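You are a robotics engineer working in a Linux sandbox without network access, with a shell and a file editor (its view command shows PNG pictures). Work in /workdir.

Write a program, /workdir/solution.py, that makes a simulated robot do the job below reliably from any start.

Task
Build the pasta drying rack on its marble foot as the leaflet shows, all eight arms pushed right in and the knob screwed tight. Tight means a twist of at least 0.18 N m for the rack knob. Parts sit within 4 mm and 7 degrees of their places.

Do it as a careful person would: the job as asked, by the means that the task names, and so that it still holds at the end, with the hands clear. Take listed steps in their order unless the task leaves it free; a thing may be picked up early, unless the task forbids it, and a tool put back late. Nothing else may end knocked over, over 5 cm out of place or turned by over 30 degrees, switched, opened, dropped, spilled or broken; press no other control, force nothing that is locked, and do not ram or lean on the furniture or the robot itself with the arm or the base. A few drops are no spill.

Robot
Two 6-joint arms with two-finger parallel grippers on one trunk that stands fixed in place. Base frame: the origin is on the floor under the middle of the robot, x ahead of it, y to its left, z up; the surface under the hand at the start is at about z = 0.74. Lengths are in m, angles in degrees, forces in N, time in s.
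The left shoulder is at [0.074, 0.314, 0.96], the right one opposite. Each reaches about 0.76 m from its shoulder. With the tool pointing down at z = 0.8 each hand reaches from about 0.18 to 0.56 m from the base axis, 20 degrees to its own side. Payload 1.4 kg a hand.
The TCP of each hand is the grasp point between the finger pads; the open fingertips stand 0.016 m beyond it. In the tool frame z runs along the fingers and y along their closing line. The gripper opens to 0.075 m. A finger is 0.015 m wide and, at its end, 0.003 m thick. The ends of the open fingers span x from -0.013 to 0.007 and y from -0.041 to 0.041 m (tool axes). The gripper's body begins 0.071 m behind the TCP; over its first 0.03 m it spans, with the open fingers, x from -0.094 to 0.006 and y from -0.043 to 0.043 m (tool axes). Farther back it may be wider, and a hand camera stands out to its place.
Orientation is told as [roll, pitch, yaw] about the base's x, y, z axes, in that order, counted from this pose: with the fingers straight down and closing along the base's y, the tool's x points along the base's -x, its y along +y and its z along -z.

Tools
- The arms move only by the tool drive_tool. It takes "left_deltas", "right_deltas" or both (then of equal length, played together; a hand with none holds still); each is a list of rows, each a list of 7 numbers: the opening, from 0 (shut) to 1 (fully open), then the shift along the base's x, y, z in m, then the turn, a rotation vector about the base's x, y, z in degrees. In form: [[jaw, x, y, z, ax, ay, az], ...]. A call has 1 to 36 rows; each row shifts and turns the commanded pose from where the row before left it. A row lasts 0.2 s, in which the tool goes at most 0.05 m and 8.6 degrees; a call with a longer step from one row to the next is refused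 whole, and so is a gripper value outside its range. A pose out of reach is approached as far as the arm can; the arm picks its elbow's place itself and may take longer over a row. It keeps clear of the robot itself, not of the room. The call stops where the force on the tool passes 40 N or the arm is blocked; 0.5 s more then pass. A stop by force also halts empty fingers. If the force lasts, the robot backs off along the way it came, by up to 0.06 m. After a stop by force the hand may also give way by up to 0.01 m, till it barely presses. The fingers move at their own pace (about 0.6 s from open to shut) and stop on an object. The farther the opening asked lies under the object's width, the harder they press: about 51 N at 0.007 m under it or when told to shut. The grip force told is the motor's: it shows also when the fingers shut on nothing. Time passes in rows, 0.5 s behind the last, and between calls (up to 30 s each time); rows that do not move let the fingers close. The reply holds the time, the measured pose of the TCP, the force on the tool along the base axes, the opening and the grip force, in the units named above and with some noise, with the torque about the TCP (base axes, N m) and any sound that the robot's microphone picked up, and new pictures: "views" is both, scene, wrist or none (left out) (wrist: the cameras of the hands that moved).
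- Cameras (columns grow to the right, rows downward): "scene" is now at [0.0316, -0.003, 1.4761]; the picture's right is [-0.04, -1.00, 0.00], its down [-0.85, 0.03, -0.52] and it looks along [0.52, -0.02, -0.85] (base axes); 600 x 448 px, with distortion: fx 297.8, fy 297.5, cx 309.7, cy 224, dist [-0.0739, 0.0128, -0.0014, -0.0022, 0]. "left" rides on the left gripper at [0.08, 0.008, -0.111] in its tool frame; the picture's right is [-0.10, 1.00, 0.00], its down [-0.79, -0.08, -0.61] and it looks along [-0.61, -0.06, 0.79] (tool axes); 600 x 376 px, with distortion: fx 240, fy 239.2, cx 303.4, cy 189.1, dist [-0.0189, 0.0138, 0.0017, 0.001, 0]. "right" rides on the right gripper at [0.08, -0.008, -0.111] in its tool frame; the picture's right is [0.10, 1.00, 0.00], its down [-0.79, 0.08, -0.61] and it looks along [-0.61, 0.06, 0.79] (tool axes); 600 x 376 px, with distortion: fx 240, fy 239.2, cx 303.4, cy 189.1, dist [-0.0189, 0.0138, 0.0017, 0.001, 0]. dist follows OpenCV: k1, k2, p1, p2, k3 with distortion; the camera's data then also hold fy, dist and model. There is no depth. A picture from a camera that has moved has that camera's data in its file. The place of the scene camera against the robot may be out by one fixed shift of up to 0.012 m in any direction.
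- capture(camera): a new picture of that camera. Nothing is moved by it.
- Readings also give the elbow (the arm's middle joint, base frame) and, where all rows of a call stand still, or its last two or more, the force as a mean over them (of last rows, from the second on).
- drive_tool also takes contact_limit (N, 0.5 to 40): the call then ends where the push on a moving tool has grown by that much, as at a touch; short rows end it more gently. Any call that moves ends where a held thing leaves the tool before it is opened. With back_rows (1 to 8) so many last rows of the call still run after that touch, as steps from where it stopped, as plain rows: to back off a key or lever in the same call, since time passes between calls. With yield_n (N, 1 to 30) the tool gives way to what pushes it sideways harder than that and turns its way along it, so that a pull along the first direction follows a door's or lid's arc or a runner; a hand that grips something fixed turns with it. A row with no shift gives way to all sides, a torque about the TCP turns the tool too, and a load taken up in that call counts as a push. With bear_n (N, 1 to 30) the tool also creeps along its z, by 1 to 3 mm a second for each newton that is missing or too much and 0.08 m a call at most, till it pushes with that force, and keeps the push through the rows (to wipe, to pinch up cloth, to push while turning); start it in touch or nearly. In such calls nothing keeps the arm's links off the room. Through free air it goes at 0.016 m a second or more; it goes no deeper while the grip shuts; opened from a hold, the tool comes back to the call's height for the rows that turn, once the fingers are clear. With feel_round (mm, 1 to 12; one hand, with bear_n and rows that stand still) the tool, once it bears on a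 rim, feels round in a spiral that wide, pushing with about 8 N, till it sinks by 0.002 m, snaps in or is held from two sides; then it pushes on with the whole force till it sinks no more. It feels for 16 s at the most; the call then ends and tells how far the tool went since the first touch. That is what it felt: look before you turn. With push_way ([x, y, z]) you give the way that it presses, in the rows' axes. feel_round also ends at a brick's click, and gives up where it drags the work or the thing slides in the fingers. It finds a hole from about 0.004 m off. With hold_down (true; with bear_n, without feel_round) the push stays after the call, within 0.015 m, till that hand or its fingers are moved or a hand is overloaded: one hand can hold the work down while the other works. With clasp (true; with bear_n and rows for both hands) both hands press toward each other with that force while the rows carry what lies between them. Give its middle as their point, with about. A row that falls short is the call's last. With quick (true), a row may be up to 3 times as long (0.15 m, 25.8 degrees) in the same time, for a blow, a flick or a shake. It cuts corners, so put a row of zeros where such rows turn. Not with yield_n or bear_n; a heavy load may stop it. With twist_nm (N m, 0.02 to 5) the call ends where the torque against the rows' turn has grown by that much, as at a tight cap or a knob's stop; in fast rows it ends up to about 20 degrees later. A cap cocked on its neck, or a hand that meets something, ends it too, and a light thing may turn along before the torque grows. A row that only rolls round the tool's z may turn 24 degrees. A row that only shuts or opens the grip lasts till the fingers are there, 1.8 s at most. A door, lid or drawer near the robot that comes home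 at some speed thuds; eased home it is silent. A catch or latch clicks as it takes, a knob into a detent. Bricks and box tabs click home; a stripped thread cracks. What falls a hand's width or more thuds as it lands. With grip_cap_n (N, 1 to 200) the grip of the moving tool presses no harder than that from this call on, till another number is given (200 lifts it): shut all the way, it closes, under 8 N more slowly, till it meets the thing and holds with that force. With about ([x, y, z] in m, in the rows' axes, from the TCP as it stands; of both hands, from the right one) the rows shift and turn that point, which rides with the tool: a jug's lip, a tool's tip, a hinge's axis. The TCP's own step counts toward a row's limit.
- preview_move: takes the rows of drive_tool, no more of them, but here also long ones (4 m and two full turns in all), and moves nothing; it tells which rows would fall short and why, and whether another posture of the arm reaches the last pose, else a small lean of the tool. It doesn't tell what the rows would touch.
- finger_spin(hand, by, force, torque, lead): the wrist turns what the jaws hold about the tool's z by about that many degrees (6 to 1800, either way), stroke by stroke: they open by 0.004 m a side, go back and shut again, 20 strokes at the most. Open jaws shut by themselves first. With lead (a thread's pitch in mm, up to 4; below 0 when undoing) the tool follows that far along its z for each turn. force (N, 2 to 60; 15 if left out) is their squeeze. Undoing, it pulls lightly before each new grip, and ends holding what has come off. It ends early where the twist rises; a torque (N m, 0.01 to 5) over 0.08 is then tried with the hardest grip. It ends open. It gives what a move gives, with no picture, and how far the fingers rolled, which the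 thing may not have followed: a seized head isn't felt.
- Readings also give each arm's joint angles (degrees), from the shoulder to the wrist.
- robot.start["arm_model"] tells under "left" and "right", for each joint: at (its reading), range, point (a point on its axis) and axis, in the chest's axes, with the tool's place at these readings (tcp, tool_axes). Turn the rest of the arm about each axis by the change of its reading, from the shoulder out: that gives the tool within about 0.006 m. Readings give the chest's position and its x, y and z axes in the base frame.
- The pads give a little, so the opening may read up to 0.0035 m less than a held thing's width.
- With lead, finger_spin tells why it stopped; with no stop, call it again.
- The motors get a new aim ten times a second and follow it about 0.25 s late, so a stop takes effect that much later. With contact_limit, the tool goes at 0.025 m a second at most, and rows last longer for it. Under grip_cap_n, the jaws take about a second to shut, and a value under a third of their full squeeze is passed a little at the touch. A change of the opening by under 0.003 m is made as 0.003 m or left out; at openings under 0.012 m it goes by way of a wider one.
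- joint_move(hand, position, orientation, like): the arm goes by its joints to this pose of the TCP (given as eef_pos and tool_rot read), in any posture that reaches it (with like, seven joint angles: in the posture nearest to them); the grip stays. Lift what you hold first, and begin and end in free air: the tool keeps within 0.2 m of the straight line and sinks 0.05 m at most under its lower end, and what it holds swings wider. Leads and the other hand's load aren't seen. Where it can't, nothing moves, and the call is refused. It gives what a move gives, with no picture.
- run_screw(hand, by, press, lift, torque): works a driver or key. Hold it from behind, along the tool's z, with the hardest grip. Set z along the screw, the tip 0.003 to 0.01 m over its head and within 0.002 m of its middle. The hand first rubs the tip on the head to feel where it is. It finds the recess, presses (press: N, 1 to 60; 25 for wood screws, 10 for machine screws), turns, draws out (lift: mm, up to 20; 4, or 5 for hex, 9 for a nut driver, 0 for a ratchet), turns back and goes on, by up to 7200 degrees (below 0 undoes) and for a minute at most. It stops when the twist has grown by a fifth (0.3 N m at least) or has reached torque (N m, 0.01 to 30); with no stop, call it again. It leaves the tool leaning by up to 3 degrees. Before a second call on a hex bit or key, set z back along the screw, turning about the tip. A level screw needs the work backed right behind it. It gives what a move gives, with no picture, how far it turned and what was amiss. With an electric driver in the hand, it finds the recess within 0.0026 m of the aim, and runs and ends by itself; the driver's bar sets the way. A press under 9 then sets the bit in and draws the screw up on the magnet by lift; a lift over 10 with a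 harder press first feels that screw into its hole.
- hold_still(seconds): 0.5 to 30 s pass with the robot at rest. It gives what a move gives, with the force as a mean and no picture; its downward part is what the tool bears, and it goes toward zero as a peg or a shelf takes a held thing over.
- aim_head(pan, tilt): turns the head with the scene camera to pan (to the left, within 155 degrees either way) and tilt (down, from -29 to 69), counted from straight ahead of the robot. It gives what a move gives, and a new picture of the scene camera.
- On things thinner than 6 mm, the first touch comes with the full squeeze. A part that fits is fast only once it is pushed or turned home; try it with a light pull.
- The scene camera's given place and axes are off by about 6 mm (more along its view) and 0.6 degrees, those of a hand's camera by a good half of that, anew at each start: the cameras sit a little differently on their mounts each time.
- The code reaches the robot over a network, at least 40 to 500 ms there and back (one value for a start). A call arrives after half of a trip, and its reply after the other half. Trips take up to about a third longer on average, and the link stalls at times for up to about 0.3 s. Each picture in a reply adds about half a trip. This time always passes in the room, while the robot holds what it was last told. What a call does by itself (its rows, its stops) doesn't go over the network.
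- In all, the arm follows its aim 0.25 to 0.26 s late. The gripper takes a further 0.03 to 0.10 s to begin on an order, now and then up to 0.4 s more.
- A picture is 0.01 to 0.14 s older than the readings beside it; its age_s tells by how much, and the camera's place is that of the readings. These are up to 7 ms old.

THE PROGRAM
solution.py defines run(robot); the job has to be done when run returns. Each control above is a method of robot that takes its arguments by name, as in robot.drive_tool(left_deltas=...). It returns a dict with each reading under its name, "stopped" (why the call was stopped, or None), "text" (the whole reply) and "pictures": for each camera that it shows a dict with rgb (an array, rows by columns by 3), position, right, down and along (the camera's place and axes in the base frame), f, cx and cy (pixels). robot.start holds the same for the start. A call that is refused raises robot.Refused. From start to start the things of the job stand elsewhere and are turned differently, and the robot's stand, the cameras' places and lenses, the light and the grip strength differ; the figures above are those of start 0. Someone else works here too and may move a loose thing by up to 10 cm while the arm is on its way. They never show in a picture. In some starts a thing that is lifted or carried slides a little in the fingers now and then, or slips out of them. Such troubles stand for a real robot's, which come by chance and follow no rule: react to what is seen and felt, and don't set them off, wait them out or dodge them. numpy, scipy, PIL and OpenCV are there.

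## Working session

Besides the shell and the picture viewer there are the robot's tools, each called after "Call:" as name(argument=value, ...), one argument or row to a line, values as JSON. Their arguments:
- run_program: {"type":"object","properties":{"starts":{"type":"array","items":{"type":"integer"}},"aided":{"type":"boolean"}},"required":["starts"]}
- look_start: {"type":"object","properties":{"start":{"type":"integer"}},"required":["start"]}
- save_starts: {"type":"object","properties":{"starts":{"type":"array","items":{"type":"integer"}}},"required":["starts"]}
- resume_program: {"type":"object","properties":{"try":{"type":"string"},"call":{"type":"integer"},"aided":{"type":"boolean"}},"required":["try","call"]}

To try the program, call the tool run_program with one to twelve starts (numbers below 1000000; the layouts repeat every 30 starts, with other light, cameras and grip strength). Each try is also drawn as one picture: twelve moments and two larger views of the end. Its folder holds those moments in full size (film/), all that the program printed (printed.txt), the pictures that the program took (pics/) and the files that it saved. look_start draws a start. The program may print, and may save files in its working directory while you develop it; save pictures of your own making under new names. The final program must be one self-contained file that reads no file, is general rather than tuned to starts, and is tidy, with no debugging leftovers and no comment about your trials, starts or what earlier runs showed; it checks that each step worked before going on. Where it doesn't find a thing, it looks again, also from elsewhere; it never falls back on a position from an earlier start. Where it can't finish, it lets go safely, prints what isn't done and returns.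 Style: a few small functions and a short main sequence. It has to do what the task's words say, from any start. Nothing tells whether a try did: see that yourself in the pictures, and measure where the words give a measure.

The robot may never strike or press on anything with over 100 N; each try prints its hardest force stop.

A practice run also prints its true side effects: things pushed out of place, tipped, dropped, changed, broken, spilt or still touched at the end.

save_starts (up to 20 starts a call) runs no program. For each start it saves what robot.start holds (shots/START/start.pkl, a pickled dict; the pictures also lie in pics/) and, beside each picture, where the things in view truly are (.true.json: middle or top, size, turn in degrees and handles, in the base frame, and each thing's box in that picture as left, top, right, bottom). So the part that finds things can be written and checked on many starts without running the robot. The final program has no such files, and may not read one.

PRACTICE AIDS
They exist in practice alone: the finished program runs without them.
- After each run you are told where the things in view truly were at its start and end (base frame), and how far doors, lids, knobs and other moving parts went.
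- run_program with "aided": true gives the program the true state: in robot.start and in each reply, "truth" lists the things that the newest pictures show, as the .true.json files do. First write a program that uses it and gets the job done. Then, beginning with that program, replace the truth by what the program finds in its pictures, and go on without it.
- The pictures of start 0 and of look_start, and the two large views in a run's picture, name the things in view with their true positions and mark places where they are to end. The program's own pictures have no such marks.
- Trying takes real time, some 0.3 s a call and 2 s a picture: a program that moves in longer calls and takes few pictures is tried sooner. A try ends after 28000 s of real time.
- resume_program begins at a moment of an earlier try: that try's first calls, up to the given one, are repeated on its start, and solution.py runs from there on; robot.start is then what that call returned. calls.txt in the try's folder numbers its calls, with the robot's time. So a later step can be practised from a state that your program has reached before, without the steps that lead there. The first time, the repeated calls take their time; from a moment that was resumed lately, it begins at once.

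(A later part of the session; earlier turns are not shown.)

```bash
cd /workdir && ls && wc -l src/* exp/harness.py exp/full.py && cat build.py exp/harness.py exp/full.py
```

```text
__pycache__
build.py
dev.py
exp
old
pics
runs
shots
solution.py
src
src_old3
start0
tmp
  141 src/a_geom.py
  238 src/b_vision.py
   59 src/c_parts.py
   72 src/d_arm.py
  142 src/e_belief.py
   70 src/f_find.py
  264 src/g_cell.py
  174 src/h_hand.py
  374 src/i_job.py
   54 src/j_main.py
   81 exp/harness.py
    2 exp/full.py
 1671 total
"""build.py [experiment.py]: joins src/*.py (and a practice harness) into solution.py"""
import glob,sys
s='\n\n'.join(open(f).read() for f in sorted(glob.glob('/workdir/src/[a-z]_*.py')))
for f in sys.argv[1:]: s+='\n\n'+open(f).read()
open('/workdir/solution.py','w').write(s); compile(s,'s','exec')
# ---- practice harness
import sys,time,pickle,types,traceback,os
np.set_printoptions(precision=1,suppress=True,linewidth=220)
_m=types.ModuleType('sol'); sys.modules['sol']=_m
for _k,_v in list(globals().items()):
    if isinstance(_v,type) and _v.__module__==__name__: _v.__module__='sol'; setattr(_m,_k,_v)
_log=open('log.txt','w'); _raw=open('raw.pkl','wb'); G=types.SimpleNamespace(n=0,truth=[],k=0,t=0,reply=None,pic=None)
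def L(*a): print(f'[{G.n} {G.t:.0f}s]',*a,file=_log,flush=True)
def mm(s): return '('+' '.join('%.1f'%v for v in np.r_[np.asarray(s[:3])*1000])+(' | '+' '.join('%.1f'%v for v in s[3:]) if len(s)>3 else '')+')'
def true_pose(t):
    T=standing(*t['centre'],t['yaw'])
    if t['name']=='rack post': T=T@frame((0,0,0),turn(X*-90))@frame(-Z*0.1415)
    if t['name']=='marble foot': T=T@frame(-Z*0.026)
    return T
def centre_of(p): return carry(p.pose,Z*{'rack post':0.1415,'marble foot':0.026}.get(p.name,0))
def truth_of(p):
    c=[t for t in G.truth if t['name']==p.name]
    return min(c,key=lambda t:np.linalg.norm(t['centre']-centre_of(p))) if c else None
def vs_truth(p):
    t=truth_of(p)
    return 'est-true '+mm(centre_of(p)-t['centre'])+' yaw %s tilt %s'%(t['yaw'],t['tilt']) if t else ''
class Spy:
    def __init__(s,r): s.r=r; s.start=r.start; s.Refused=r.Refused
    def __getattr__(s,n):
        f=getattr(s.r,n)
        def g(**k):
            G.n+=1; o=f(**k); G.reply=o; G.t=o.get('time',G.t)
            if o.get('pictures') and o.get('truth'): G.truth=o['truth']
            if n!='capture':
                pickle.dump((G.n,n,k,{a:b for a,b in o.items() if a not in('pictures','truth')}),_raw); _raw.flush()
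                d=''
                for h in('left','right'):
                    if h+'_deltas' in k:
                        a=np.array(k[h+'_deltas']); d+=f"{h[0].upper()} {len(a)}r {mm(a[:,1:].sum(0))} -> {mm(o[h+'_eef_pos']) if h+'_eef_pos' in o else ''} F{o.get(h+'_mean force',o.get(h+'_contact_force'))} T{o.get(h+'_torque')} gap {o.get(h+'_finger_gap')} "
                ex={a:np.round(b,2).tolist() for a,b in k.items() if 'deltas' not in a}
                snd=[l for l in o['text'].split('\n') if any(w in l.lower() for w in('sound','heard','felt','click','thud','crack','short'))]
                L('  ',n if n!='drive_tool' else '',d,ex or '',o.get('stopped') or '',snd or '')
            return o
        return g
_measure=Cell.measure
def measure(self,camera,picture,part,shape=None):
    before=inv(camera.pose)@part.pose; R=camera.pose[:3,:3]; view=self.view(camera,picture,part)
    res=_measure(self,camera,picture,part,shape); f=self.fit; s=step_between(before,f.pose); G.k+=1
    L(f'#{G.k} {camera.name} sees {part.name}: {res} q{f.quality:.2f} n{f.count} |x|{np.linalg.norm(f.x):.1f} step',mm(np.r_[R@s[:3],R@s[3:]]),vs_truth(part))
    os.makedirs('m',exist_ok=True)
    pickle.dump((picture.rgb.astype(np.uint8),{k:getattr(picture,k) for k in('pose','focal','centre','dist','grey')},view.solids,view.balls,part.name,before,f.pose,f.root,camera.name,res),open(f'm/{G.k}.pkl','wb'))
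    return res
Cell.measure=measure
def checkpoint(name,cell,*state):
    r=cell.robot; cell.robot=None; cell.fit=None
    pickle.dump((cell,state,G.n,G.k),open(f'cp_{name}.pkl','wb')); cell.robot=r; L('=== checkpoint',name,'call',G.n)
def restore(path,robot):
    cell,state,G.n,G.k=pickle.load(open(path,'rb')); cell.robot=Spy(robot)
    for p in cell.parts: p.shape=SHAPES[p.name]
    return cell,state
SHAPES={'marble foot':FOOT,'rack post':POST,'light hub':LIGHT_HUB,'dark hub':DARK_HUB,'wooden spacer':SPACER,'wooden washer':WASHER,'rack knob':KNOB,'rack arm':DOWEL}
def named(cell,n): return [p for p in cell.parts if p.name==n]
class Watchdog(BaseException): pass
def _alarm(*a): raise Watchdog()
real_run=run
def run(robot):
    import signal,threading
    signal.signal(signal.SIGALRM,_alarm); signal.alarm(globals().get('LIMIT',1500))
    t=threading.Timer(globals().get('LIMIT',1500)+60,lambda:os._exit(1)); t.daemon=True; t.start()
    try: main(robot)
    except (Exception,Watchdog) as e:
        L(traceback.format_exc()); print('EXC',repr(e)[:150])

def true_report(cell):
    cell.picture(cell.head); T={t['name']:t for t in G.truth}; out=[]
    for t in G.truth:
        if t['name']=='rack arm' and t['centre'][2]>0.85:
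            h=T.get('dark hub' if t['centre'][2]>0.975 else 'light hub')
            if h: v=np.subtract(t['centre'],h['centre'])*1000; out.append('%s r%.1f dz%.0f'%(h['name'][0],np.linalg.norm(v),v[2]))
    L('TRUE',out,[(n,T[n]['centre'],T[n]['tilt'],T[n]['yaw']) for n in SHAPES if n in T and n!='rack arm' and (T[n]['centre'][2]>0.85 or n=='marble foot')])

def steps(cell,first=0,last=99):
    for i,(title,step,*a) in enumerate(STEPS):
        if first<=i<=last:
            L('=== step',i,title); persist(cell,step,*a); checkpoint(str(i),cell)
    clear_hands(cell); true_report(cell); print('done')
LIMIT=3000
def main(robot): steps(Cell(Spy(robot)))
```

```bash
cd /workdir && cat src/a_geom.py src/b_vision.py src/c_parts.py
```

```text
from contextlib import suppress

import cv2
import numpy as np
from scipy.spatial import ConvexHull
from scipy.spatial.distance import cdist
from scipy.spatial.transform import Rotation

# ---------------------------------------------------------------- geometry

X, Y, Z = np.eye(3)
TOOL_DOWN = np.diag([-1.0, 1.0, -1.0])


def unit(v):
    v = np.asarray(v, float)
    return v / np.maximum(np.linalg.norm(v, axis=-1, keepdims=True), 1e-12)


def turn(vector):
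    """Rotation matrix of a rotation vector in degrees."""
    return cv2.Rodrigues(np.radians(np.asarray(vector, float)))[0]


def turn_of(matrix):
    return Rotation.from_matrix(matrix[:3, :3]).as_rotvec(degrees=True)


def frame(position=(0, 0, 0), rotation=None):
    pose = np.eye(4)
    pose[:3, 3] = position
    if rotation is not None:
        pose[:3, :3] = rotation
    return pose


def standing(x, y, z, yaw):
    return frame((x, y, z), turn(Z * yaw))


def inv(pose):
    return frame(-pose[:3, :3].T @ pose[:3, 3], pose[:3, :3].T)


def carry(pose, points):
    return np.asarray(points) @ pose[:3, :3].T + pose[:3, 3]


def nudged(pose, step):
    """The pose shifted by step[:3] and turned about its origin by step[3:], in the outer axes."""
    return frame(pose[:3, 3] + step[:3], turn(step[3:]) @ pose[:3, :3])


def step_between(a, b):
    return np.r_[b[:3, 3] - a[:3, 3], turn_of(b[:3, :3] @ a[:3, :3].T)]


def bearing(vector):
    return float(np.degrees(np.arctan2(vector[1], vector[0])))


def heading(angle):
    return turn(Z * angle) @ X


def wrap(angle, period=360.0):
    return (angle + period / 2) % period - period / 2


# ---------------------------------------------------------------- shapes


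class Shape:
    """Points along the edges of a thing, the convex solids it is made of, and the corners of the wooden ones.

    An edge row holds: point, direction, the normals of its two faces, roundness, material."""

    def __init__(self, edges, solids=(), corners=()):
        self.edges, self.solids, self.corners = edges, list(solids), list(corners)

    def __add__(self, other):
        return Shape(np.vstack([self.edges, other.edges]), self.solids + other.solids, self.corners + other.corners)

    def at(self, pose):
        edges = self.edges.copy()
        edges[:, :12] = (edges[:, :12].reshape(-1, 3) @ pose[:3, :3].T).reshape(-1, 12)
        edges[:, :3] += pose[:3, 3]
        return Shape(edges, [planes @ inv(pose) for planes in self.solids], [carry(pose, c) for c in self.corners])

    def only(self, keep):
        return Shape(self.edges[keep(self.edges[:, :3])], self.solids)


WOOD, STONE, BORE = range(3)


def ring(sides, width, bevel=0.0):
    """Corners of a regular polygon, given its width across flats; a bevel cuts its corners off."""
    angle = (np.arange(sides) + 0.5) * 2 * np.pi / sides
    corners = np.c_[np.cos(angle), np.sin(angle), np.zeros(sides)] * width / 2 / np.cos(np.pi / sides)
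    if not bevel:
        return corners
    cut = [corners + bevel * unit(np.roll(corners, k, 0) - corners) for k in (1, -1)]
    return np.stack(cut, 1).reshape(-1, 3)


def edge_rows(a, b, face, other, rounded, material, step):
    count = max(1, round(np.linalg.norm(b - a) / step))
    points = a + np.outer((np.arange(count) + 0.5) / count, b - a)
    return np.c_[points, np.tile(np.r_[unit(b - a), face, other, rounded, material], (count, 1))]


def hull_planes(points):
    return np.unique(ConvexHull(points).equations.round(6), axis=0)


def loft(sides, levels, material=WOOD, step=0.002, bevel=0.0):
    """A convex body along z, from (height, width) levels. Blunt edges show only in its outline."""
    rings = [ring(sides, width, bevel) + Z * z for z, width in levels]
    count = len(rings[0])
    faces = [np.tile(-Z, (count, 1))]
    faces += [unit(np.cross(np.roll(a, -1, 0) - a, b - a)) for a, b in zip(rings, rings[1:])]
    faces += [np.tile(Z, (count, 1))]
    rows = []
    for k, corners in enumerate(rings):
        for i in range(count):
            below, above = faces[k][i], faces[k + 1][i]
            rows.append(edge_rows(corners[i], corners[(i + 1) % count], below, above,
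                                  below @ above > 0.6, material, step))
            if k:
                rows.append(edge_rows(rings[k - 1][i], corners[i], faces[k][i - 1], below,
                                      sides > 8 or bevel > 0, material, step))
    corners = np.vstack(rings)
    return Shape(np.vstack(rows), [hull_planes(corners)], [corners] * (material == WOOD))


def opening(sides, width, pose, step=0.002):
    """The rim of a hole in the face whose outward normal is the pose's z."""
    corners = ring(sides, width)
    rows = [edge_rows(a, b, Z, Z, False, BORE, step) for a, b in zip(corners, np.roll(corners, -1, 0))]
    return Shape(np.vstack(rows)).at(pose)
# ---------------------------------------------------------------- pictures


def blur(image, sigma):
    return cv2.GaussianBlur(image, (0, 0), sigma)


def ramp(values, low, high):
    return np.clip((values - low) / (high - low), 0, 1)


def sample(image, pixels, how=cv2.INTER_LINEAR):
    grid = pixels.reshape(len(pixels), -1, 2).astype(np.float32)
    found = cv2.remap(image, grid, None, how, borderMode=cv2.BORDER_REPLICATE)
    return found.reshape(pixels.shape[:-1] + image.shape[2:])


class Picture:
    """A camera's picture, with maps of its materials. The green table gives the white balance."""

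    def __init__(self, data, grey=None):
        axes = np.array([data["right"], data["down"], data["along"]]).T
        self.pose = frame(data["position"], Rotation.from_matrix(axes).as_matrix())
        self.focal = np.array([data["f"], data.get("fy", data["f"])], float)
        self.centre = np.array([data["cx"], data["cy"]], float) - 0.5
        self.dist = np.array(data.get("dist", np.zeros(5)), float)
        self.rgb = np.asarray(data["rgb"]).astype(np.float32)
        self.size = np.array(self.rgb.shape[1::-1])
        self.light = self.rgb.mean(2)
        logs = np.log(blur(self.rgb, 0.7) + 12)
        tint = logs[..., :2] - logs[..., 1:]
        self.grey = self.white_balance(tint, grey)
        self.red, self.yellow = np.moveaxis(tint - self.grey, 2, 0)
        self.red = self.red + 0.13 * ramp(self.rgb[..., 0], 232, 248) * ramp(self.yellow, 0.06, 0.11)
        self.wood = ramp(self.red + self.yellow, 0.12, 0.27) * ramp(self.red, -0.01, 0.04)
        self.table = ramp(self.red - 0.3 * self.yellow, -0.045, -0.105) * ramp(self.light, 15, 35)
        plain = (1 - self.wood) * (1 - self.table)
        dark = ramp(self.red - self.yellow, -0.06, 0.03)
        self.woods = self.wood * (1 - dark), self.wood * dark
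        self.paper = plain * ramp(self.light, 120, 160)
        self.materials = {WOOD: self.wood, STONE: (1 - self.table) * ramp(self.light, 25, 55)}
        self.detail = np.dstack([0.17 * np.sqrt(self.light + 6), self.red, 0.7 * self.yellow])
        self.slopes = {}

    def white_balance(self, tint, known):
        lit = tint[::3, ::3][self.light[::3, ::3] > 70]
        limit = np.percentile(lit[:, 0], 20) if known is None else known[0] - 0.08
        table = lit[lit[:, 0] < limit]
        if known is not None and len(table) < 2500:
            return known
        return (np.median(table, 0) + [0.13, -0.05]).astype(np.float32)

    def pixels(self, points):
        """Where points given in the camera's frame appear."""
        flat = np.clip(points[..., :2] / np.maximum(points[..., 2:], 1e-3), -1.8, 1.8)
        x, y = flat[..., 0], flat[..., 1]
        k1, k2, p1, p2, k3 = self.dist
        r2 = x * x + y * y
        radial = 1 + r2 * (k1 + r2 * (k2 + r2 * k3))
        bent = np.stack([x * radial + 2 * p1 * x * y + p2 * (r2 + 2 * x * x),
                         y * radial + 2 * p2 * x * y + p1 * (r2 + 2 * y * y)], -1)
        return bent * self.focal + self.centre

    def rays(self, pixels):
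        """Directions, in the camera's frame, in which pixels look."""
        pixels = np.atleast_2d(np.asarray(pixels, float))
        rays = np.c_[(pixels - self.centre) / self.focal, np.ones(len(pixels))]
        for _ in range(12):
            rays[:, :2] += (pixels - self.pixels(rays)) / self.focal
        return rays

    def inside(self, pixels, margin=3):
        return np.all((pixels > margin) & (pixels < self.size - 1 - margin), -1)

    def silhouette(self, clouds):
        """The pixels that the convex hulls of these clouds of points (camera's frame) cover."""
        image = np.zeros(self.light.shape, np.uint8)
        for points in clouds:
            if points[:, 2].min() > 0.02:
                cv2.fillConvexPoly(image, cv2.convexHull((self.pixels(points) * 16).astype(np.int32)), 1, shift=4)
        return image > 0

    def slope(self, material, scale):
        """Gradient of a material's map, and the strength of edges by direction, at a scale in pixels."""
        if (material, scale) not in self.slopes:
            image = blur(self.materials.get(material, 0 * self.wood), scale) * 2.5 * scale
            gy, gx = np.gradient(image)
            if scale not in self.slopes:
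                dy, dx = np.gradient(blur(self.detail, 0.8), axis=(0, 1))
                tensor = np.dstack([(dx * dx).sum(2), (dx * dy).sum(2), (dy * dy).sum(2)])
                tensor /= tensor[..., :1] + tensor[..., 2:] + 0.04 ** 2
                self.slopes[scale] = blur(tensor, scale) * (0.6 + 0.4 * scale)
            self.slopes[material, scale] = np.dstack([gx, gy])
        return self.slopes[material, scale], self.slopes[scale]


# ---------------------------------------------------------------- fitting shapes to pictures


def hidden(points, solids):
    """Which points (camera's frame) lie behind one of the convex solids."""
    behind = np.zeros(len(points), bool)
    for planes in solids:
        near = planes[:, 3] + 0.0004
        far = points @ planes[:, :3].T + near
        cross = far / np.where(far == near, 1e-9, far - near)
        enter = np.where((far > 0) & (near <= 0), cross, 0).max(1, initial=0)
        leave = np.where((far <= 0) & (near > 0), cross, 1).min(1, initial=1)
        behind |= (enter < leave) & ~((far > 0) & (near > 0)).any(1)
    return behind


def masked(points, balls):
    """Which points (camera's frame) lie in or behind one of the balls."""
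    depth = np.linalg.norm(points, axis=1, keepdims=True)
    along = points / depth @ balls[:, :3].T
    nearest = np.clip(along, 0, depth)
    return ((balls[:, :3] ** 2).sum(1) - 2 * nearest * along + nearest ** 2 < balls[:, 3] ** 2).any(1)


class View:
    """A picture, with the solids and balls (camera's frame) that may hide a thing in it."""

    def __init__(self, picture, solids=(), balls=np.zeros((0, 4))):
        self.picture, self.solids, self.balls = picture, list(solids), balls


class Outline:
    """The edge points of a shape that a view should show, and how steps along root's columns move them."""

    def __init__(self, view, shape, pose, root, spacing=2.5):
        picture, shape = view.picture, shape.at(pose)
        points = shape.edges[:, :3]
        facing = [(shape.edges[:, k:k + 3] * points).sum(1) < 0 for k in (6, 9)]
        border = facing[0] ^ facing[1]
        pixels = picture.pixels(points)
        seen = np.where(shape.edges[:, 12] > 0, border, facing[0] | facing[1]) & (points[:, 2] > 0.02)
        index = np.flatnonzero(seen & picture.inside(pixels))
        along = picture.pixels(points[index] + 1e-4 * shape.edges[index, 3:6]) - pixels[index]
        cells = np.c_[pixels[index] // spacing, np.arctan2(along[:, 1], along[:, 0]) % np.pi // 0.8, border[index]]
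        kept = np.unique(cells @ [1e6, 1e2, 10, 1], return_index=True)[1]
        kept = kept[~masked(points[index[kept]], view.balls)]
        kept = kept[~hidden(points[index[kept]], shape.solids + view.solids)]
        edges, points = shape.edges[index[kept]], points[index[kept]]
        self.picture, self.pixels, self.border = picture, pixels[index[kept]], border[index[kept]]
        self.material = edges[:, 13].astype(int)
        outward = picture.pixels(points + 1e-4 * (edges[:, 6:9] + edges[:, 9:12])) - self.pixels
        self.normals = unit(along[kept])[:, ::-1] * [1, -1]
        self.normals *= np.where((outward * self.normals).sum(1) < 0, -1, 1)[:, None]
        moves = root[:3].T[:, None] + np.cross(np.radians(root[3:]).T[:, None], points - pose[:3, 3])
        self.motion = np.moveaxis(picture.pixels(points + 0.01 * moves) - self.pixels, 0, 2) / 0.01
        self.rates = np.einsum("ij,ijk->ik", self.normals, self.motion)

    def __len__(self):
        return len(self.pixels)

    def match(self, steps, scale):
        """How well the outline, moved by each of the steps, lies on the picture's edges."""
        score = np.zeros(len(steps))
        for material in np.unique(self.material):
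            own = self.material == material
            nx, ny = self.normals[own].T
            pixels = self.pixels[own] + np.moveaxis(self.motion[own] @ steps.T, 2, 0)
            slope, tensor = (sample(image, pixels) for image in self.picture.slope(material, scale))
            contrast = -(slope[..., 0] * nx + slope[..., 1] * ny) * self.border[own]
            edge = tensor[..., 0] * (nx * nx - 0.3) + 2 * tensor[..., 1] * nx * ny + tensor[..., 2] * (ny * ny - 0.3)
            score += (contrast + 0.6 * edge).sum(1)
        return score / len(self)

    def offsets(self, reach):
        """For each point: how far off the most fitting edge lies, how sure that is, and its drop in brightness."""
        picture, run = self.picture, np.arange(-reach - 2, reach + 2.1, 0.5)
        line = self.pixels[:, None] + run[:, None] * self.normals[:, None]
        side = (self.normals[:, ::-1] * [1, -1])[:, None]
        profile = sum(sample(picture.detail, line + k * side, cv2.INTER_CUBIC) for k in (-1, 0, 1)) / 3
        strength = np.linalg.norm(profile[:, 5:-3] - profile[:, 3:-5], axis=2)
        merit = strength / (strength + 0.1) * np.exp(-0.7 * (run[4:-4] / reach) ** 2)
        for material in np.intersect1d(self.material, list(picture.materials)):
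            own = (self.material == material) & self.border
            if own.any():
                share = sample(picture.materials[material], line[own])
                merit[own] *= (0.25 + 0.75 * share[:, :-8]) * (1 - 0.35 * share[:, 8:])
        peak = (strength[:, 1:-1] >= strength[:, :-2]) & (strength[:, 1:-1] > strength[:, 2:])
        best = (merit[:, 1:-1] * peak).argmax(1)
        rows = np.arange(len(best))
        a, b, c = (strength[rows, best + k] for k in range(3))
        offset = run[5:-5][best] + 0.25 * np.clip((a - c) / np.minimum(a - 2 * b + c, -1e-6), -1, 1)
        inner, outer = profile[rows, best + 1, 0] ** 2, profile[rows, best + 9, 0] ** 2
        return offset, ramp(b, 0.015, 0.09) * peak[rows, best], (inner - outer) / (inner + outer)


class Fit:
    """Lays a shape onto a view, from an expected pose (camera's frame) that may be off by root @ x, x of unit spread.

    Gives x, its covariance, the pose, and the share of the outline that lies on edges."""

    GLARE = 0.84  # pixels by which the bright side of an edge spreads

    def __init__(self, view, shape, pose, root):
        self.outline = lambda spacing: Outline(view, shape, nudged(pose, root @ self.x), root, spacing)
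        self.root, self.x, self.covariance = root, np.zeros(root.shape[1]), np.eye(root.shape[1])
        self.quality, self.count = 0.0, 0
        self.search()
        for reach in (4, 3, 2, 2):
            self.settle(reach)
        self.pose = nudged(pose, root @ self.x)

    def search(self):
        """Coarse alignment: narrow a cloud of guesses down to where the outline lies on edges."""
        random, cloud = np.random.default_rng(0), np.eye(len(self.x))
        for _ in range(14):
            outline = self.outline(4)
            play = np.sqrt(((outline.rates @ cloud) ** 2).sum() / max(len(outline), 1))
            if play < 0.8:
                return
            scale = min((1, 1.5, 2.5, 4, 6, 9), key=lambda s: abs(s - 0.4 * play))
            steps = random.standard_normal((700, len(self.x))) @ cloud.T
            score = outline.match(steps, scale) - 0.004 * ((self.x + steps) ** 2).sum(1)
            best = steps[np.argsort(-score)[:45]]
            self.x = self.x + best.mean(0)
            cloud = np.linalg.cholesky(np.cov(best.T) + 0.08 * cloud @ cloud.T + 1e-9 * np.eye(len(self.x)))

    def settle(self, reach):
        """Robust least squares, with some allowance for glare, a swollen outline and a shifted picture."""
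        outline, size = self.outline(2.5), len(self.x)
        self.quality, self.count = 0.0, len(outline)
        if self.count < 6:
            return
        offset, sure, drop = outline.offsets(reach)
        offset -= self.GLARE * drop
        rates = np.c_[outline.rates, 0.25 * drop, 0.2 * outline.border, 0.2 * outline.normals]
        before, step = np.r_[self.x, np.zeros(4)], np.zeros(size + 4)
        for _ in range(6):
            weight = sure / (1 + ((offset - rates @ step) / (0.25 * reach)) ** 2) ** 2 / (0.5 + self.count / 150)
            covariance = np.linalg.inv((rates.T * weight) @ rates + np.eye(size + 4))
            step = covariance @ (rates.T @ (weight * offset) - before)
        self.x, self.covariance = self.x + step[:size], covariance[:size, :size]
        self.quality = (sure * (np.abs(offset - rates @ step) < 0.8)).sum() / max(self.count, 20)
# ---------------------------------------------------------------- the parts of the rack (m)

TABLE, BOARD_TOP = 0.74, 0.748
SOCKET_FLOOR, BLOCK_TOP = 0.024, 0.052
SHOULDER, SPINDLE_TOP, POST_TOP = 0.1615, 0.261, 0.283
HUB_FACE, ARM_END, HOLE_DEPTH = 0.030, 0.080, 0.018
THREAD_PITCH = 0.00125
ALONG_X = frame(rotation=turn(Y * 90))


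def hub_shape(hole_angle):
    shape = loft(8, [(-0.015, 0.0602), (0.015, 0.0602)]) + opening(4, 0.0149, frame(Z * 0.015))
    for k in range(4):
        shape += opening(16, 0.013, standing(0, 0, 0, hole_angle + 90 * k) @ frame(X * HUB_FACE) @ ALONG_X)
    return shape


FOOT = (loft(4, [(0, 0.15), (SOCKET_FLOOR, 0.15)], STONE, 0.004, 0.0022)
        + loft(4, [(SOCKET_FLOOR, 0.056), (BLOCK_TOP, 0.056)]) + opening(4, 0.021, frame(Z * BLOCK_TOP)))
POST = (loft(4, [(0, 0.0164), (0.003, 0.02), (0.028, 0.02)])
        + loft(4, [(0.028, 0.028), (SHOULDER, 0.028)], bevel=0.0009)
        + loft(4, [(SHOULDER, 0.014), (SPINDLE_TOP - 0.004, 0.014), (SPINDLE_TOP, 0.0094)])
        + loft(16, [(SPINDLE_TOP, 0.008), (POST_TOP, 0.008)]))
LIGHT_HUB, DARK_HUB = hub_shape(0), hub_shape(45)
SPACER = loft(32, [(-0.02, 0.034), (0.02, 0.034)]) + opening(24, 0.0205, frame(Z * 0.02))
WASHER = loft(32, [(-0.004, 0.044), (0.004, 0.044)]) + opening(12, 0.0092, frame(Z * 0.004))
KNOB = loft(24, [(-0.015, 0.0336), (0.002, 0.0336), (0.008, 0.0305), (0.0125, 0.021), (0.015, 0.007)])
DOWEL = loft(24, [(-ARM_END, 0.009), (0.0015 - ARM_END, 0.012), (ARM_END - 0.0015, 0.012), (ARM_END, 0.009)],
             step=0.003).at(ALONG_X)
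FREE_END = DOWEL.only(lambda points: points[:, 0] < 0.012 - ARM_END)


class Kind:
    """A kind of part: its shape and hue, and the (pose, yaws) in which it may be found resting."""

    def __init__(self, shape, rests, spread=(6, 6, 5, 4, 4, 5), count=1, dark=False, turns=1, level=0.0, ends=()):
        self.shape, self.rests, self.count, self.dark = shape, rests, count, dark
        self.spread = np.divide(spread, [1000, 1000, 1000, 1, 1, 1])
        self.turns, self.level, self.ends = turns, level, np.reshape(ends, (-1, 3))


def upright(height, *yaws):
    return frame(Z * (0.745 + height / 2)), yaws or (0,)


def on_side(width, yaws, middle=0.0):
    return frame(Z * (0.745 + width / 2)) @ ALONG_X @ frame(-Z * middle), yaws


KINDS = {
    "marble foot": Kind(FOOT, [(frame(Z * TABLE), range(0, 90, 10))], (7, 7, 5, 0.7, 0.7, 6), turns=4, level=0.785),
    "rack post": Kind(POST, [on_side(0.045, range(0, 360, 5), 0.12)], (8, 8, 7, 2, 2, 2.5), turns=2),
    "light hub": Kind(LIGHT_HUB, [upright(0.03, *range(0, 90, 15))], turns=6),
    "dark hub": Kind(DARK_HUB, [upright(0.03, *range(0, 90, 15))], dark=True, turns=6),
    "wooden spacer": Kind(SPACER, [upright(0.04)]),
    "wooden washer": Kind(WASHER, [upright(0.02)]),
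    "rack knob": Kind(KNOB, [upright(0.03)], dark=True),
    "rack arm": Kind(DOWEL, [(frame(Z * 0.758), range(0, 180, 4))], (6, 6, 6, 2, 2, 2), count=8,
                     ends=[X * 0.093, X * -0.093])}
```

```bash
cd /workdir && cat src/d_arm.py src/e_belief.py src/f_find.py
```

```text
# ---------------------------------------------------------------- an arm's build

UPPER_ARM, FOREARM, WRIST_LINK = np.array([0, 0, 0.264]), np.array([0.245, 0, 0.06]), 0.074
WRIST_TO_TCP = np.array([0.044, 0, 0.166])
JOINT_RANGE = np.array([[-140, 140], [-88, 118], [-88, 85], [-88, 88], [-88, 88], [-118, 118]], float)
JOINT_AXES = (Z, Y, Y, Y, Z, X)
LINKS = (0.02 * X, UPPER_ARM, FOREARM, WRIST_LINK * X, 0 * X, turn(Y * 90) @ WRIST_TO_TCP)
FULL_GAP = 0.075
STAND = np.array([[1, 0, 0, -0.17], [0, 0, 1, -0.862], [0, 1, 0, -0.435], [0, -1, 0, -0.435]])


def shoulder(side):
    return np.array([0.06, 0.3 * side, 0.96])


def linkage(joints, side):
    """The tool's pose, with a point on each joint's axis and those axes."""
    rotation, points, axes = np.eye(3), [shoulder(side)], []
    for angle, axis, link in zip(joints, JOINT_AXES, LINKS):
        axes.append(rotation @ axis)
        rotation = rotation @ turn(axis * angle)
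        points.append(points[-1] + rotation @ link)
    return frame(points[-1], rotation @ ALONG_X[:3, :3]), np.array(points[:-1]), np.array(axes)


def joints_for(pose, side):
    """Joint angles for a tool pose, and the degrees to spare to the nearest limit (below 0: out of reach)."""
    wrist = carry(pose, -WRIST_TO_TCP) - shoulder(side)
    swing = bearing(wrist)
    back = turn(Z * -swing)
    tool = back @ pose[:3, :3] @ ALONG_X[:3, :3].T
    pitch, yaw = np.degrees([np.arctan2(-tool[2, 0], tool[0, 0]), np.arcsin(np.clip(tool[1, 0], -1, 1))])
    roll = np.degrees(np.arctan2(-tool[1, 2], tool[1, 1]))
    far, _, high = back @ wrist - LINKS[0] - turn(Y * pitch) @ LINKS[3]
    span, upper, fore = np.hypot(far, high), UPPER_ARM[2], np.linalg.norm(FOREARM)
    cosines = [(upper ** 2 + span ** 2 - fore ** 2) / (2 * upper * span),
               (span ** 2 - upper ** 2 - fore ** 2) / (2 * upper * fore)]
    lift, bend = np.degrees(np.arccos(np.clip(cosines, -1, 1)))
    lean, elbow = bearing((high, far)) - lift, bend - bearing(FOREARM[::-2])
    joints = np.array([swing, lean, elbow, wrap(pitch - lean - elbow), yaw, roll])
    spare = np.minimum(joints - JOINT_RANGE[:, 0], JOINT_RANGE[:, 1] - joints).min()
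    return joints, min(spare, (upper + fore - span - 0.002) * 1000)


def beads(a, b, radius, spacing=1.0):
    count = int(np.ceil(np.linalg.norm(np.subtract(b, a)) / radius / spacing)) + 1
    return np.c_[np.linspace(a, b, count), np.full(count, radius)]


FINGER = np.vstack([beads((0.007 - r, r, z), (far + r, r, z), r, 1.3) for z, far, r in (
    (0.014, -0.001, 0.002), (0.010, -0.005, 0.0025), (0.005, -0.009, 0.003), (0.0, -0.014, 0.004),
    (-0.006, -0.022, 0.005), (-0.013, -0.032, 0.0065), (-0.021, -0.046, 0.009), (-0.032, -0.075, 0.012))])
PALM = np.vstack([beads((x, -0.048, -0.064), (x, 0.048, -0.064), 0.021) for x in (-0.012, -0.044, -0.076)]
                 + [beads((-0.044, 0, -0.09), (-0.044, 0, -0.18), 0.033)])


def hand_balls(gap, side):
    """Balls (x, y, z, radius) that fill the gripper and its camera, in the tool's frame."""
    finger = FINGER + [0, gap / 2, 0, 0]
    camera = np.array([0.085, 0.008 * side, -0.12])
    return np.vstack([finger, finger * [1, -1, 1, 1], PALM, beads(camera, (-0.01, 0, -0.1), 0.01), [*camera, 0.022]])


def link_balls(joints, side):
    _, points, axes = linkage(joints, side)
    knuckle = points[2] + 0.06 * unit(turn(axes[2] * -76) @ (points[3] - points[2]))
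    return np.vstack([beads(points[1], points[2], 0.045), beads(knuckle, points[3], 0.043),
                      beads(points[4], points[4] + 0.045 * axes[4], 0.034)])


def moved(balls, pose):
    return np.c_[carry(pose, balls[:, :3]), balls[:, 3]]
# ---------------------------------------------------------------- what is known about arms, cameras and parts


def spreads(shift, tilt):
    """Six spreads from those of a shift (mm) and a turn (degrees), each one number or three."""
    return np.r_[np.ones(3) * shift / 1000, np.ones(3) * tilt]


ON_TABLE = spreads(np.array([1.5, 1.5, 0.3]), np.array([0.1, 0.1, 1.0]))


class Belief:
    """All the small unknown errors, with their joint covariance: a Kalman filter."""

    def __init__(self):
        self.mean, self.covariance = np.zeros(0), np.zeros((0, 0))

    def add(self, spread):
        slots = np.arange(len(spread)) + len(self.mean)
        self.mean, self.covariance = np.pad(self.mean, (0, len(slots))), np.pad(self.covariance, (0, len(slots)))
        self.blur(slots, spread)
        return slots

    def blur(self, slots, spread, keep=1.0):
        """Keeps only that share of what is known about the slots, and adds doubt."""
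        self.mean[slots] *= keep
        self.covariance[slots] *= keep
        self.covariance[:, slots] *= keep
        self.covariance[slots, slots] += np.square(spread)

    def doubt(self, pose_of, slots):
        """The root of a pose's covariance, and how the errors follow a step along its columns."""
        pose, rates = pose_of(), np.zeros((6, len(self.mean)))
        for slot in slots:
            self.mean[slot] += 1e-5
            rates[:, slot] = step_between(pose, pose_of()) / 1e-5
            self.mean[slot] -= 1e-5
        root = np.linalg.cholesky(rates @ self.covariance @ rates.T + np.diag(spreads(0.15, 0.1) ** 2))
        return root, np.linalg.solve(root, rates @ self.covariance).T

    def learn(self, gain, fit):
        self.mean += gain @ fit.x
        self.covariance -= gain @ (np.eye(6) - fit.covariance) @ gain.T


class Body:
    """Something that rests on or is held by another body (or the room), at a pose known only roughly."""

    def __init__(self, belief, name, shape=None):
        self.belief, self.name, self.shape = belief, name, shape
        self.own = belief.add(np.zeros(6))
        self.holder = self.pivot = self.rest = self.slack = None

    def place(self, holder, pose, spread, about=None):
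        """The spread is in the holder's axes, about the body's origin or the given point of the holder."""
        local = pose if holder is None else inv(holder.pose) @ pose
        self.holder, self.pivot = holder, frame(local[:3, 3] if about is None else about)
        self.rest, self.slack = inv(self.pivot) @ local, spread
        self.jostle()

    def jostle(self):
        """Forgets where it is within the slack of its place."""
        self.belief.blur(self.own, self.slack, keep=0)

    def loosen(self, spread):
        self.belief.blur(self.own, spread)

    @property
    def pose(self):
        local = nudged(self.pivot, self.belief.mean[self.own]) @ self.rest
        return local if self.holder is None else self.holder.pose @ local

    @property
    def position(self):
        return self.pose[:3, 3]

    @property
    def slots(self):
        return set(self.own) | (set() if self.holder is None else self.holder.slots)

    def rides_on(self, other):
        return self is other or (isinstance(self.holder, Body) and self.holder.rides_on(other)) or self.holder is other


class Arm:
    """An arm as read and as it truly stands: its joints are offset and sag, and some play is left over."""

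    PLAY = spreads(1.6, 0.35)

    def __init__(self, belief, name, start):
        self.belief, self.name, self.side = belief, name, 1 if name == "left" else -1
        self.flaws = belief.add(np.r_[np.full(6, 1.5), 0.3, 0.4, 1.0, 1.0, spreads(3, 0.3)])
        self.play = belief.add(self.PLAY)
        self.slots = set(self.flaws) | set(self.play)
        self.read, self.jaw, self.load, self.width = None, 1.0, None, 0.0
        self.take_readings(start)
        self.mount = inv(self.read) @ Picture(start["pictures"][name]).pose
        self.camera = Body(belief, name)
        self.camera.place(self, self.pose @ self.mount, spreads(2.5, 0.3))

    def take_readings(self, reply):
        self.gap, self.squeeze = reply[self.name + "_finger_gap"], reply[self.name + "_finger_force"]
        self.force = np.array(reply.get(self.name + "_mean force", reply[self.name + "_contact_force"]))
        rotation = Rotation.from_euler("xyz", reply[self.name + "_tool_rot"], degrees=True).as_matrix()
        self.now_at(frame(reply[self.name + "_eef_pos"], rotation @ TOOL_DOWN))

    def now_at(self, read):
        if self.read is not None:
            step = step_between(self.read, read)
            keep = np.exp(-np.linalg.norm(step[:3]) / 0.25 - np.linalg.norm(step[3:]) / 70)
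            self.belief.blur(self.play, self.PLAY * np.sqrt(1 - keep ** 2), keep)
        self.read, self.effects = read, self.flaw_effects(read)

    def flaw_effects(self, read):
        """How each flaw shifts and turns the tool at this reading."""
        _, points, axes = linkage(joints_for(read, self.side)[0], self.side)
        joints = np.vstack([np.cross(np.radians(axes), read[:3, 3] - points).T, axes.T])
        weights = np.array([1.2, 1.0, 0.4, 0.4, 1.0])[:, None] * -9.8 * Z
        centres = np.array([points[1:3].mean(0), points[2:4].mean(0), *points[3:5], carry(read, (-0.044, 0, -0.1))])
        loads = [axes[j] @ np.cross(centres[k:] - points[j], weights[k:]).sum(0)
                 for j, k in ((1, 0), (2, 1), (3, 3), (4, 4))]
        stand = np.eye(6)
        stand[:3, 3:] = np.cross(np.radians(np.eye(3)), read[:3, 3] - points[0]).T
        return np.c_[joints, joints[:, 1:5] * loads, stand]

    def error(self, effects):
        return effects @ self.belief.mean[self.flaws] + self.belief.mean[self.play]

    @property
    def pose(self):
        return nudged(self.read, self.error(self.effects))

    def reading_for(self, pose):
        read = pose
        for _ in range(3):
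            read = nudged(pose, -self.error(self.flaw_effects(read)))
        return read

    def balls(self, pose=None, gap=None):
        pose = self.pose if pose is None else pose
        hand = moved(hand_balls(self.gap if gap is None else gap, self.side), pose)
        return np.vstack([hand, link_balls(joints_for(pose, self.side)[0], self.side)])
# ---------------------------------------------------------------- finding parts on the table

GRID = np.stack(np.meshgrid(np.arange(0.15, 0.93, 0.003), np.arange(-0.8, 0.8, 0.003), indexing="ij"), -1)


def from_above(picture, camera_pose, image, height):
    """A map of the picture, laid out on the grid at that height."""
    points = carry(inv(camera_pose), np.dstack([GRID, np.full(GRID.shape[:2], height)]))
    pixels = picture.pixels(points)
    return sample(image, pixels) * (picture.inside(pixels) & (points[..., 2] > 0.03))


def table_top(picture, camera_pose):
    """Which cells of the grid are over the table."""
    green = cv2.erode((from_above(picture, camera_pose, picture.table, TABLE) > 0.7).astype(np.uint8), np.ones((3, 3)))
    largest = max(cv2.findContours(green, cv2.RETR_EXTERNAL, cv2.CHAIN_APPROX_SIMPLE)[0], key=cv2.contourArea)
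    return cv2.fillConvexPoly(0 * green, cv2.convexHull(largest), 1) > 0


def band(region, near, far):
    """The cells that lie between near and far outside a region."""
    distance = cv2.distanceTransform((~region).astype(np.uint8), cv2.DIST_L2, 3)
    return (distance > near) & (distance <= far)


def stencil(shape):
    """Weights that answer to a shape's cross-section at height 0, with nothing around it."""
    steps = np.arange(-1, 1.0001, 0.003 / (reach := 0.003 * (np.abs(shape.edges[:, :2]).max() // 0.003 + 7))) * reach
    points = np.stack(np.meshgrid(steps, steps, [0], [1], indexing="ij"), -1)[:, :, 0, 0]
    inside = np.any([(points @ planes.T <= 0).all(2) for planes in shape.solids], 0)
    around = band(inside, 2, 5.5)
    return inside / inside.sum() - around / around.sum()


def guesses(kind, picture, camera_pose, covered, where, count):
    """Poses at which uncovered wood of the right hue has about the outline of a resting part."""
    found = []
    for rest, yaws in kind.rests:
        level = max(rest[2, 3], kind.level)
        wood = from_above(picture, camera_pose, picture.woods[kind.dark] * ~covered, level)
        poses = [standing(0, 0, 0, yaw) @ rest for yaw in yaws]
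        scores = np.array([cv2.filter2D(wood, -1, stencil(kind.shape.at(frame(-Z * level) @ pose))) for pose in poses])
        best = scores.max(0) * where
        peaks = np.argwhere((best == cv2.dilate(best, np.ones((9, 9)))) & (best > 0.15))
        for i, j in sorted(peaks, key=lambda peak: -best[tuple(peak)])[:count]:
            found += [frame((*GRID[i, j], 0)) @ poses[k] for k in np.argsort(-scores[:, i, j])[:kind.turns]]
    return found


def hue_match(kind, picture, pose, covered):
    """How much more of the part's wood there is in its silhouette than around it, from -1 to 1."""
    whole = picture.silhouette(kind.shape.at(pose).corners)
    inside, around = whole & ~covered, band(whole, 2, 6) & ~covered
    if min(inside.sum(), around.sum()) < 20 or inside.sum() < 0.5 * whole.sum():
        return -1.0
    wood = picture.woods[kind.dark]
    runs_on = sample(wood, picture.pixels(carry(pose, kind.ends))).max() if len(kind.ends) else 0
    return wood[inside].mean() - (wood + 0.5 * picture.paper * (kind.shape is not FOOT))[around].mean() - 0.5 * runs_on


def sightings(kind, view, camera_pose, covered, where, count):
    """Fits of a kind of part to the likely places in a view."""
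    back = inv(camera_pose)
    fits = [Fit(view, kind.shape, back @ pose, np.kron(np.eye(2), back[:3, :3]) * kind.spread)
            for pose in guesses(kind, view.picture, camera_pose, covered, where, count)]
    return [fit for fit in fits if fit.quality > 0.4]


def merit(kind, picture, fit, covered):
    return fit.quality + hue_match(kind, picture, fit.pose, covered) - 0.01 * fit.x @ fit.x
```

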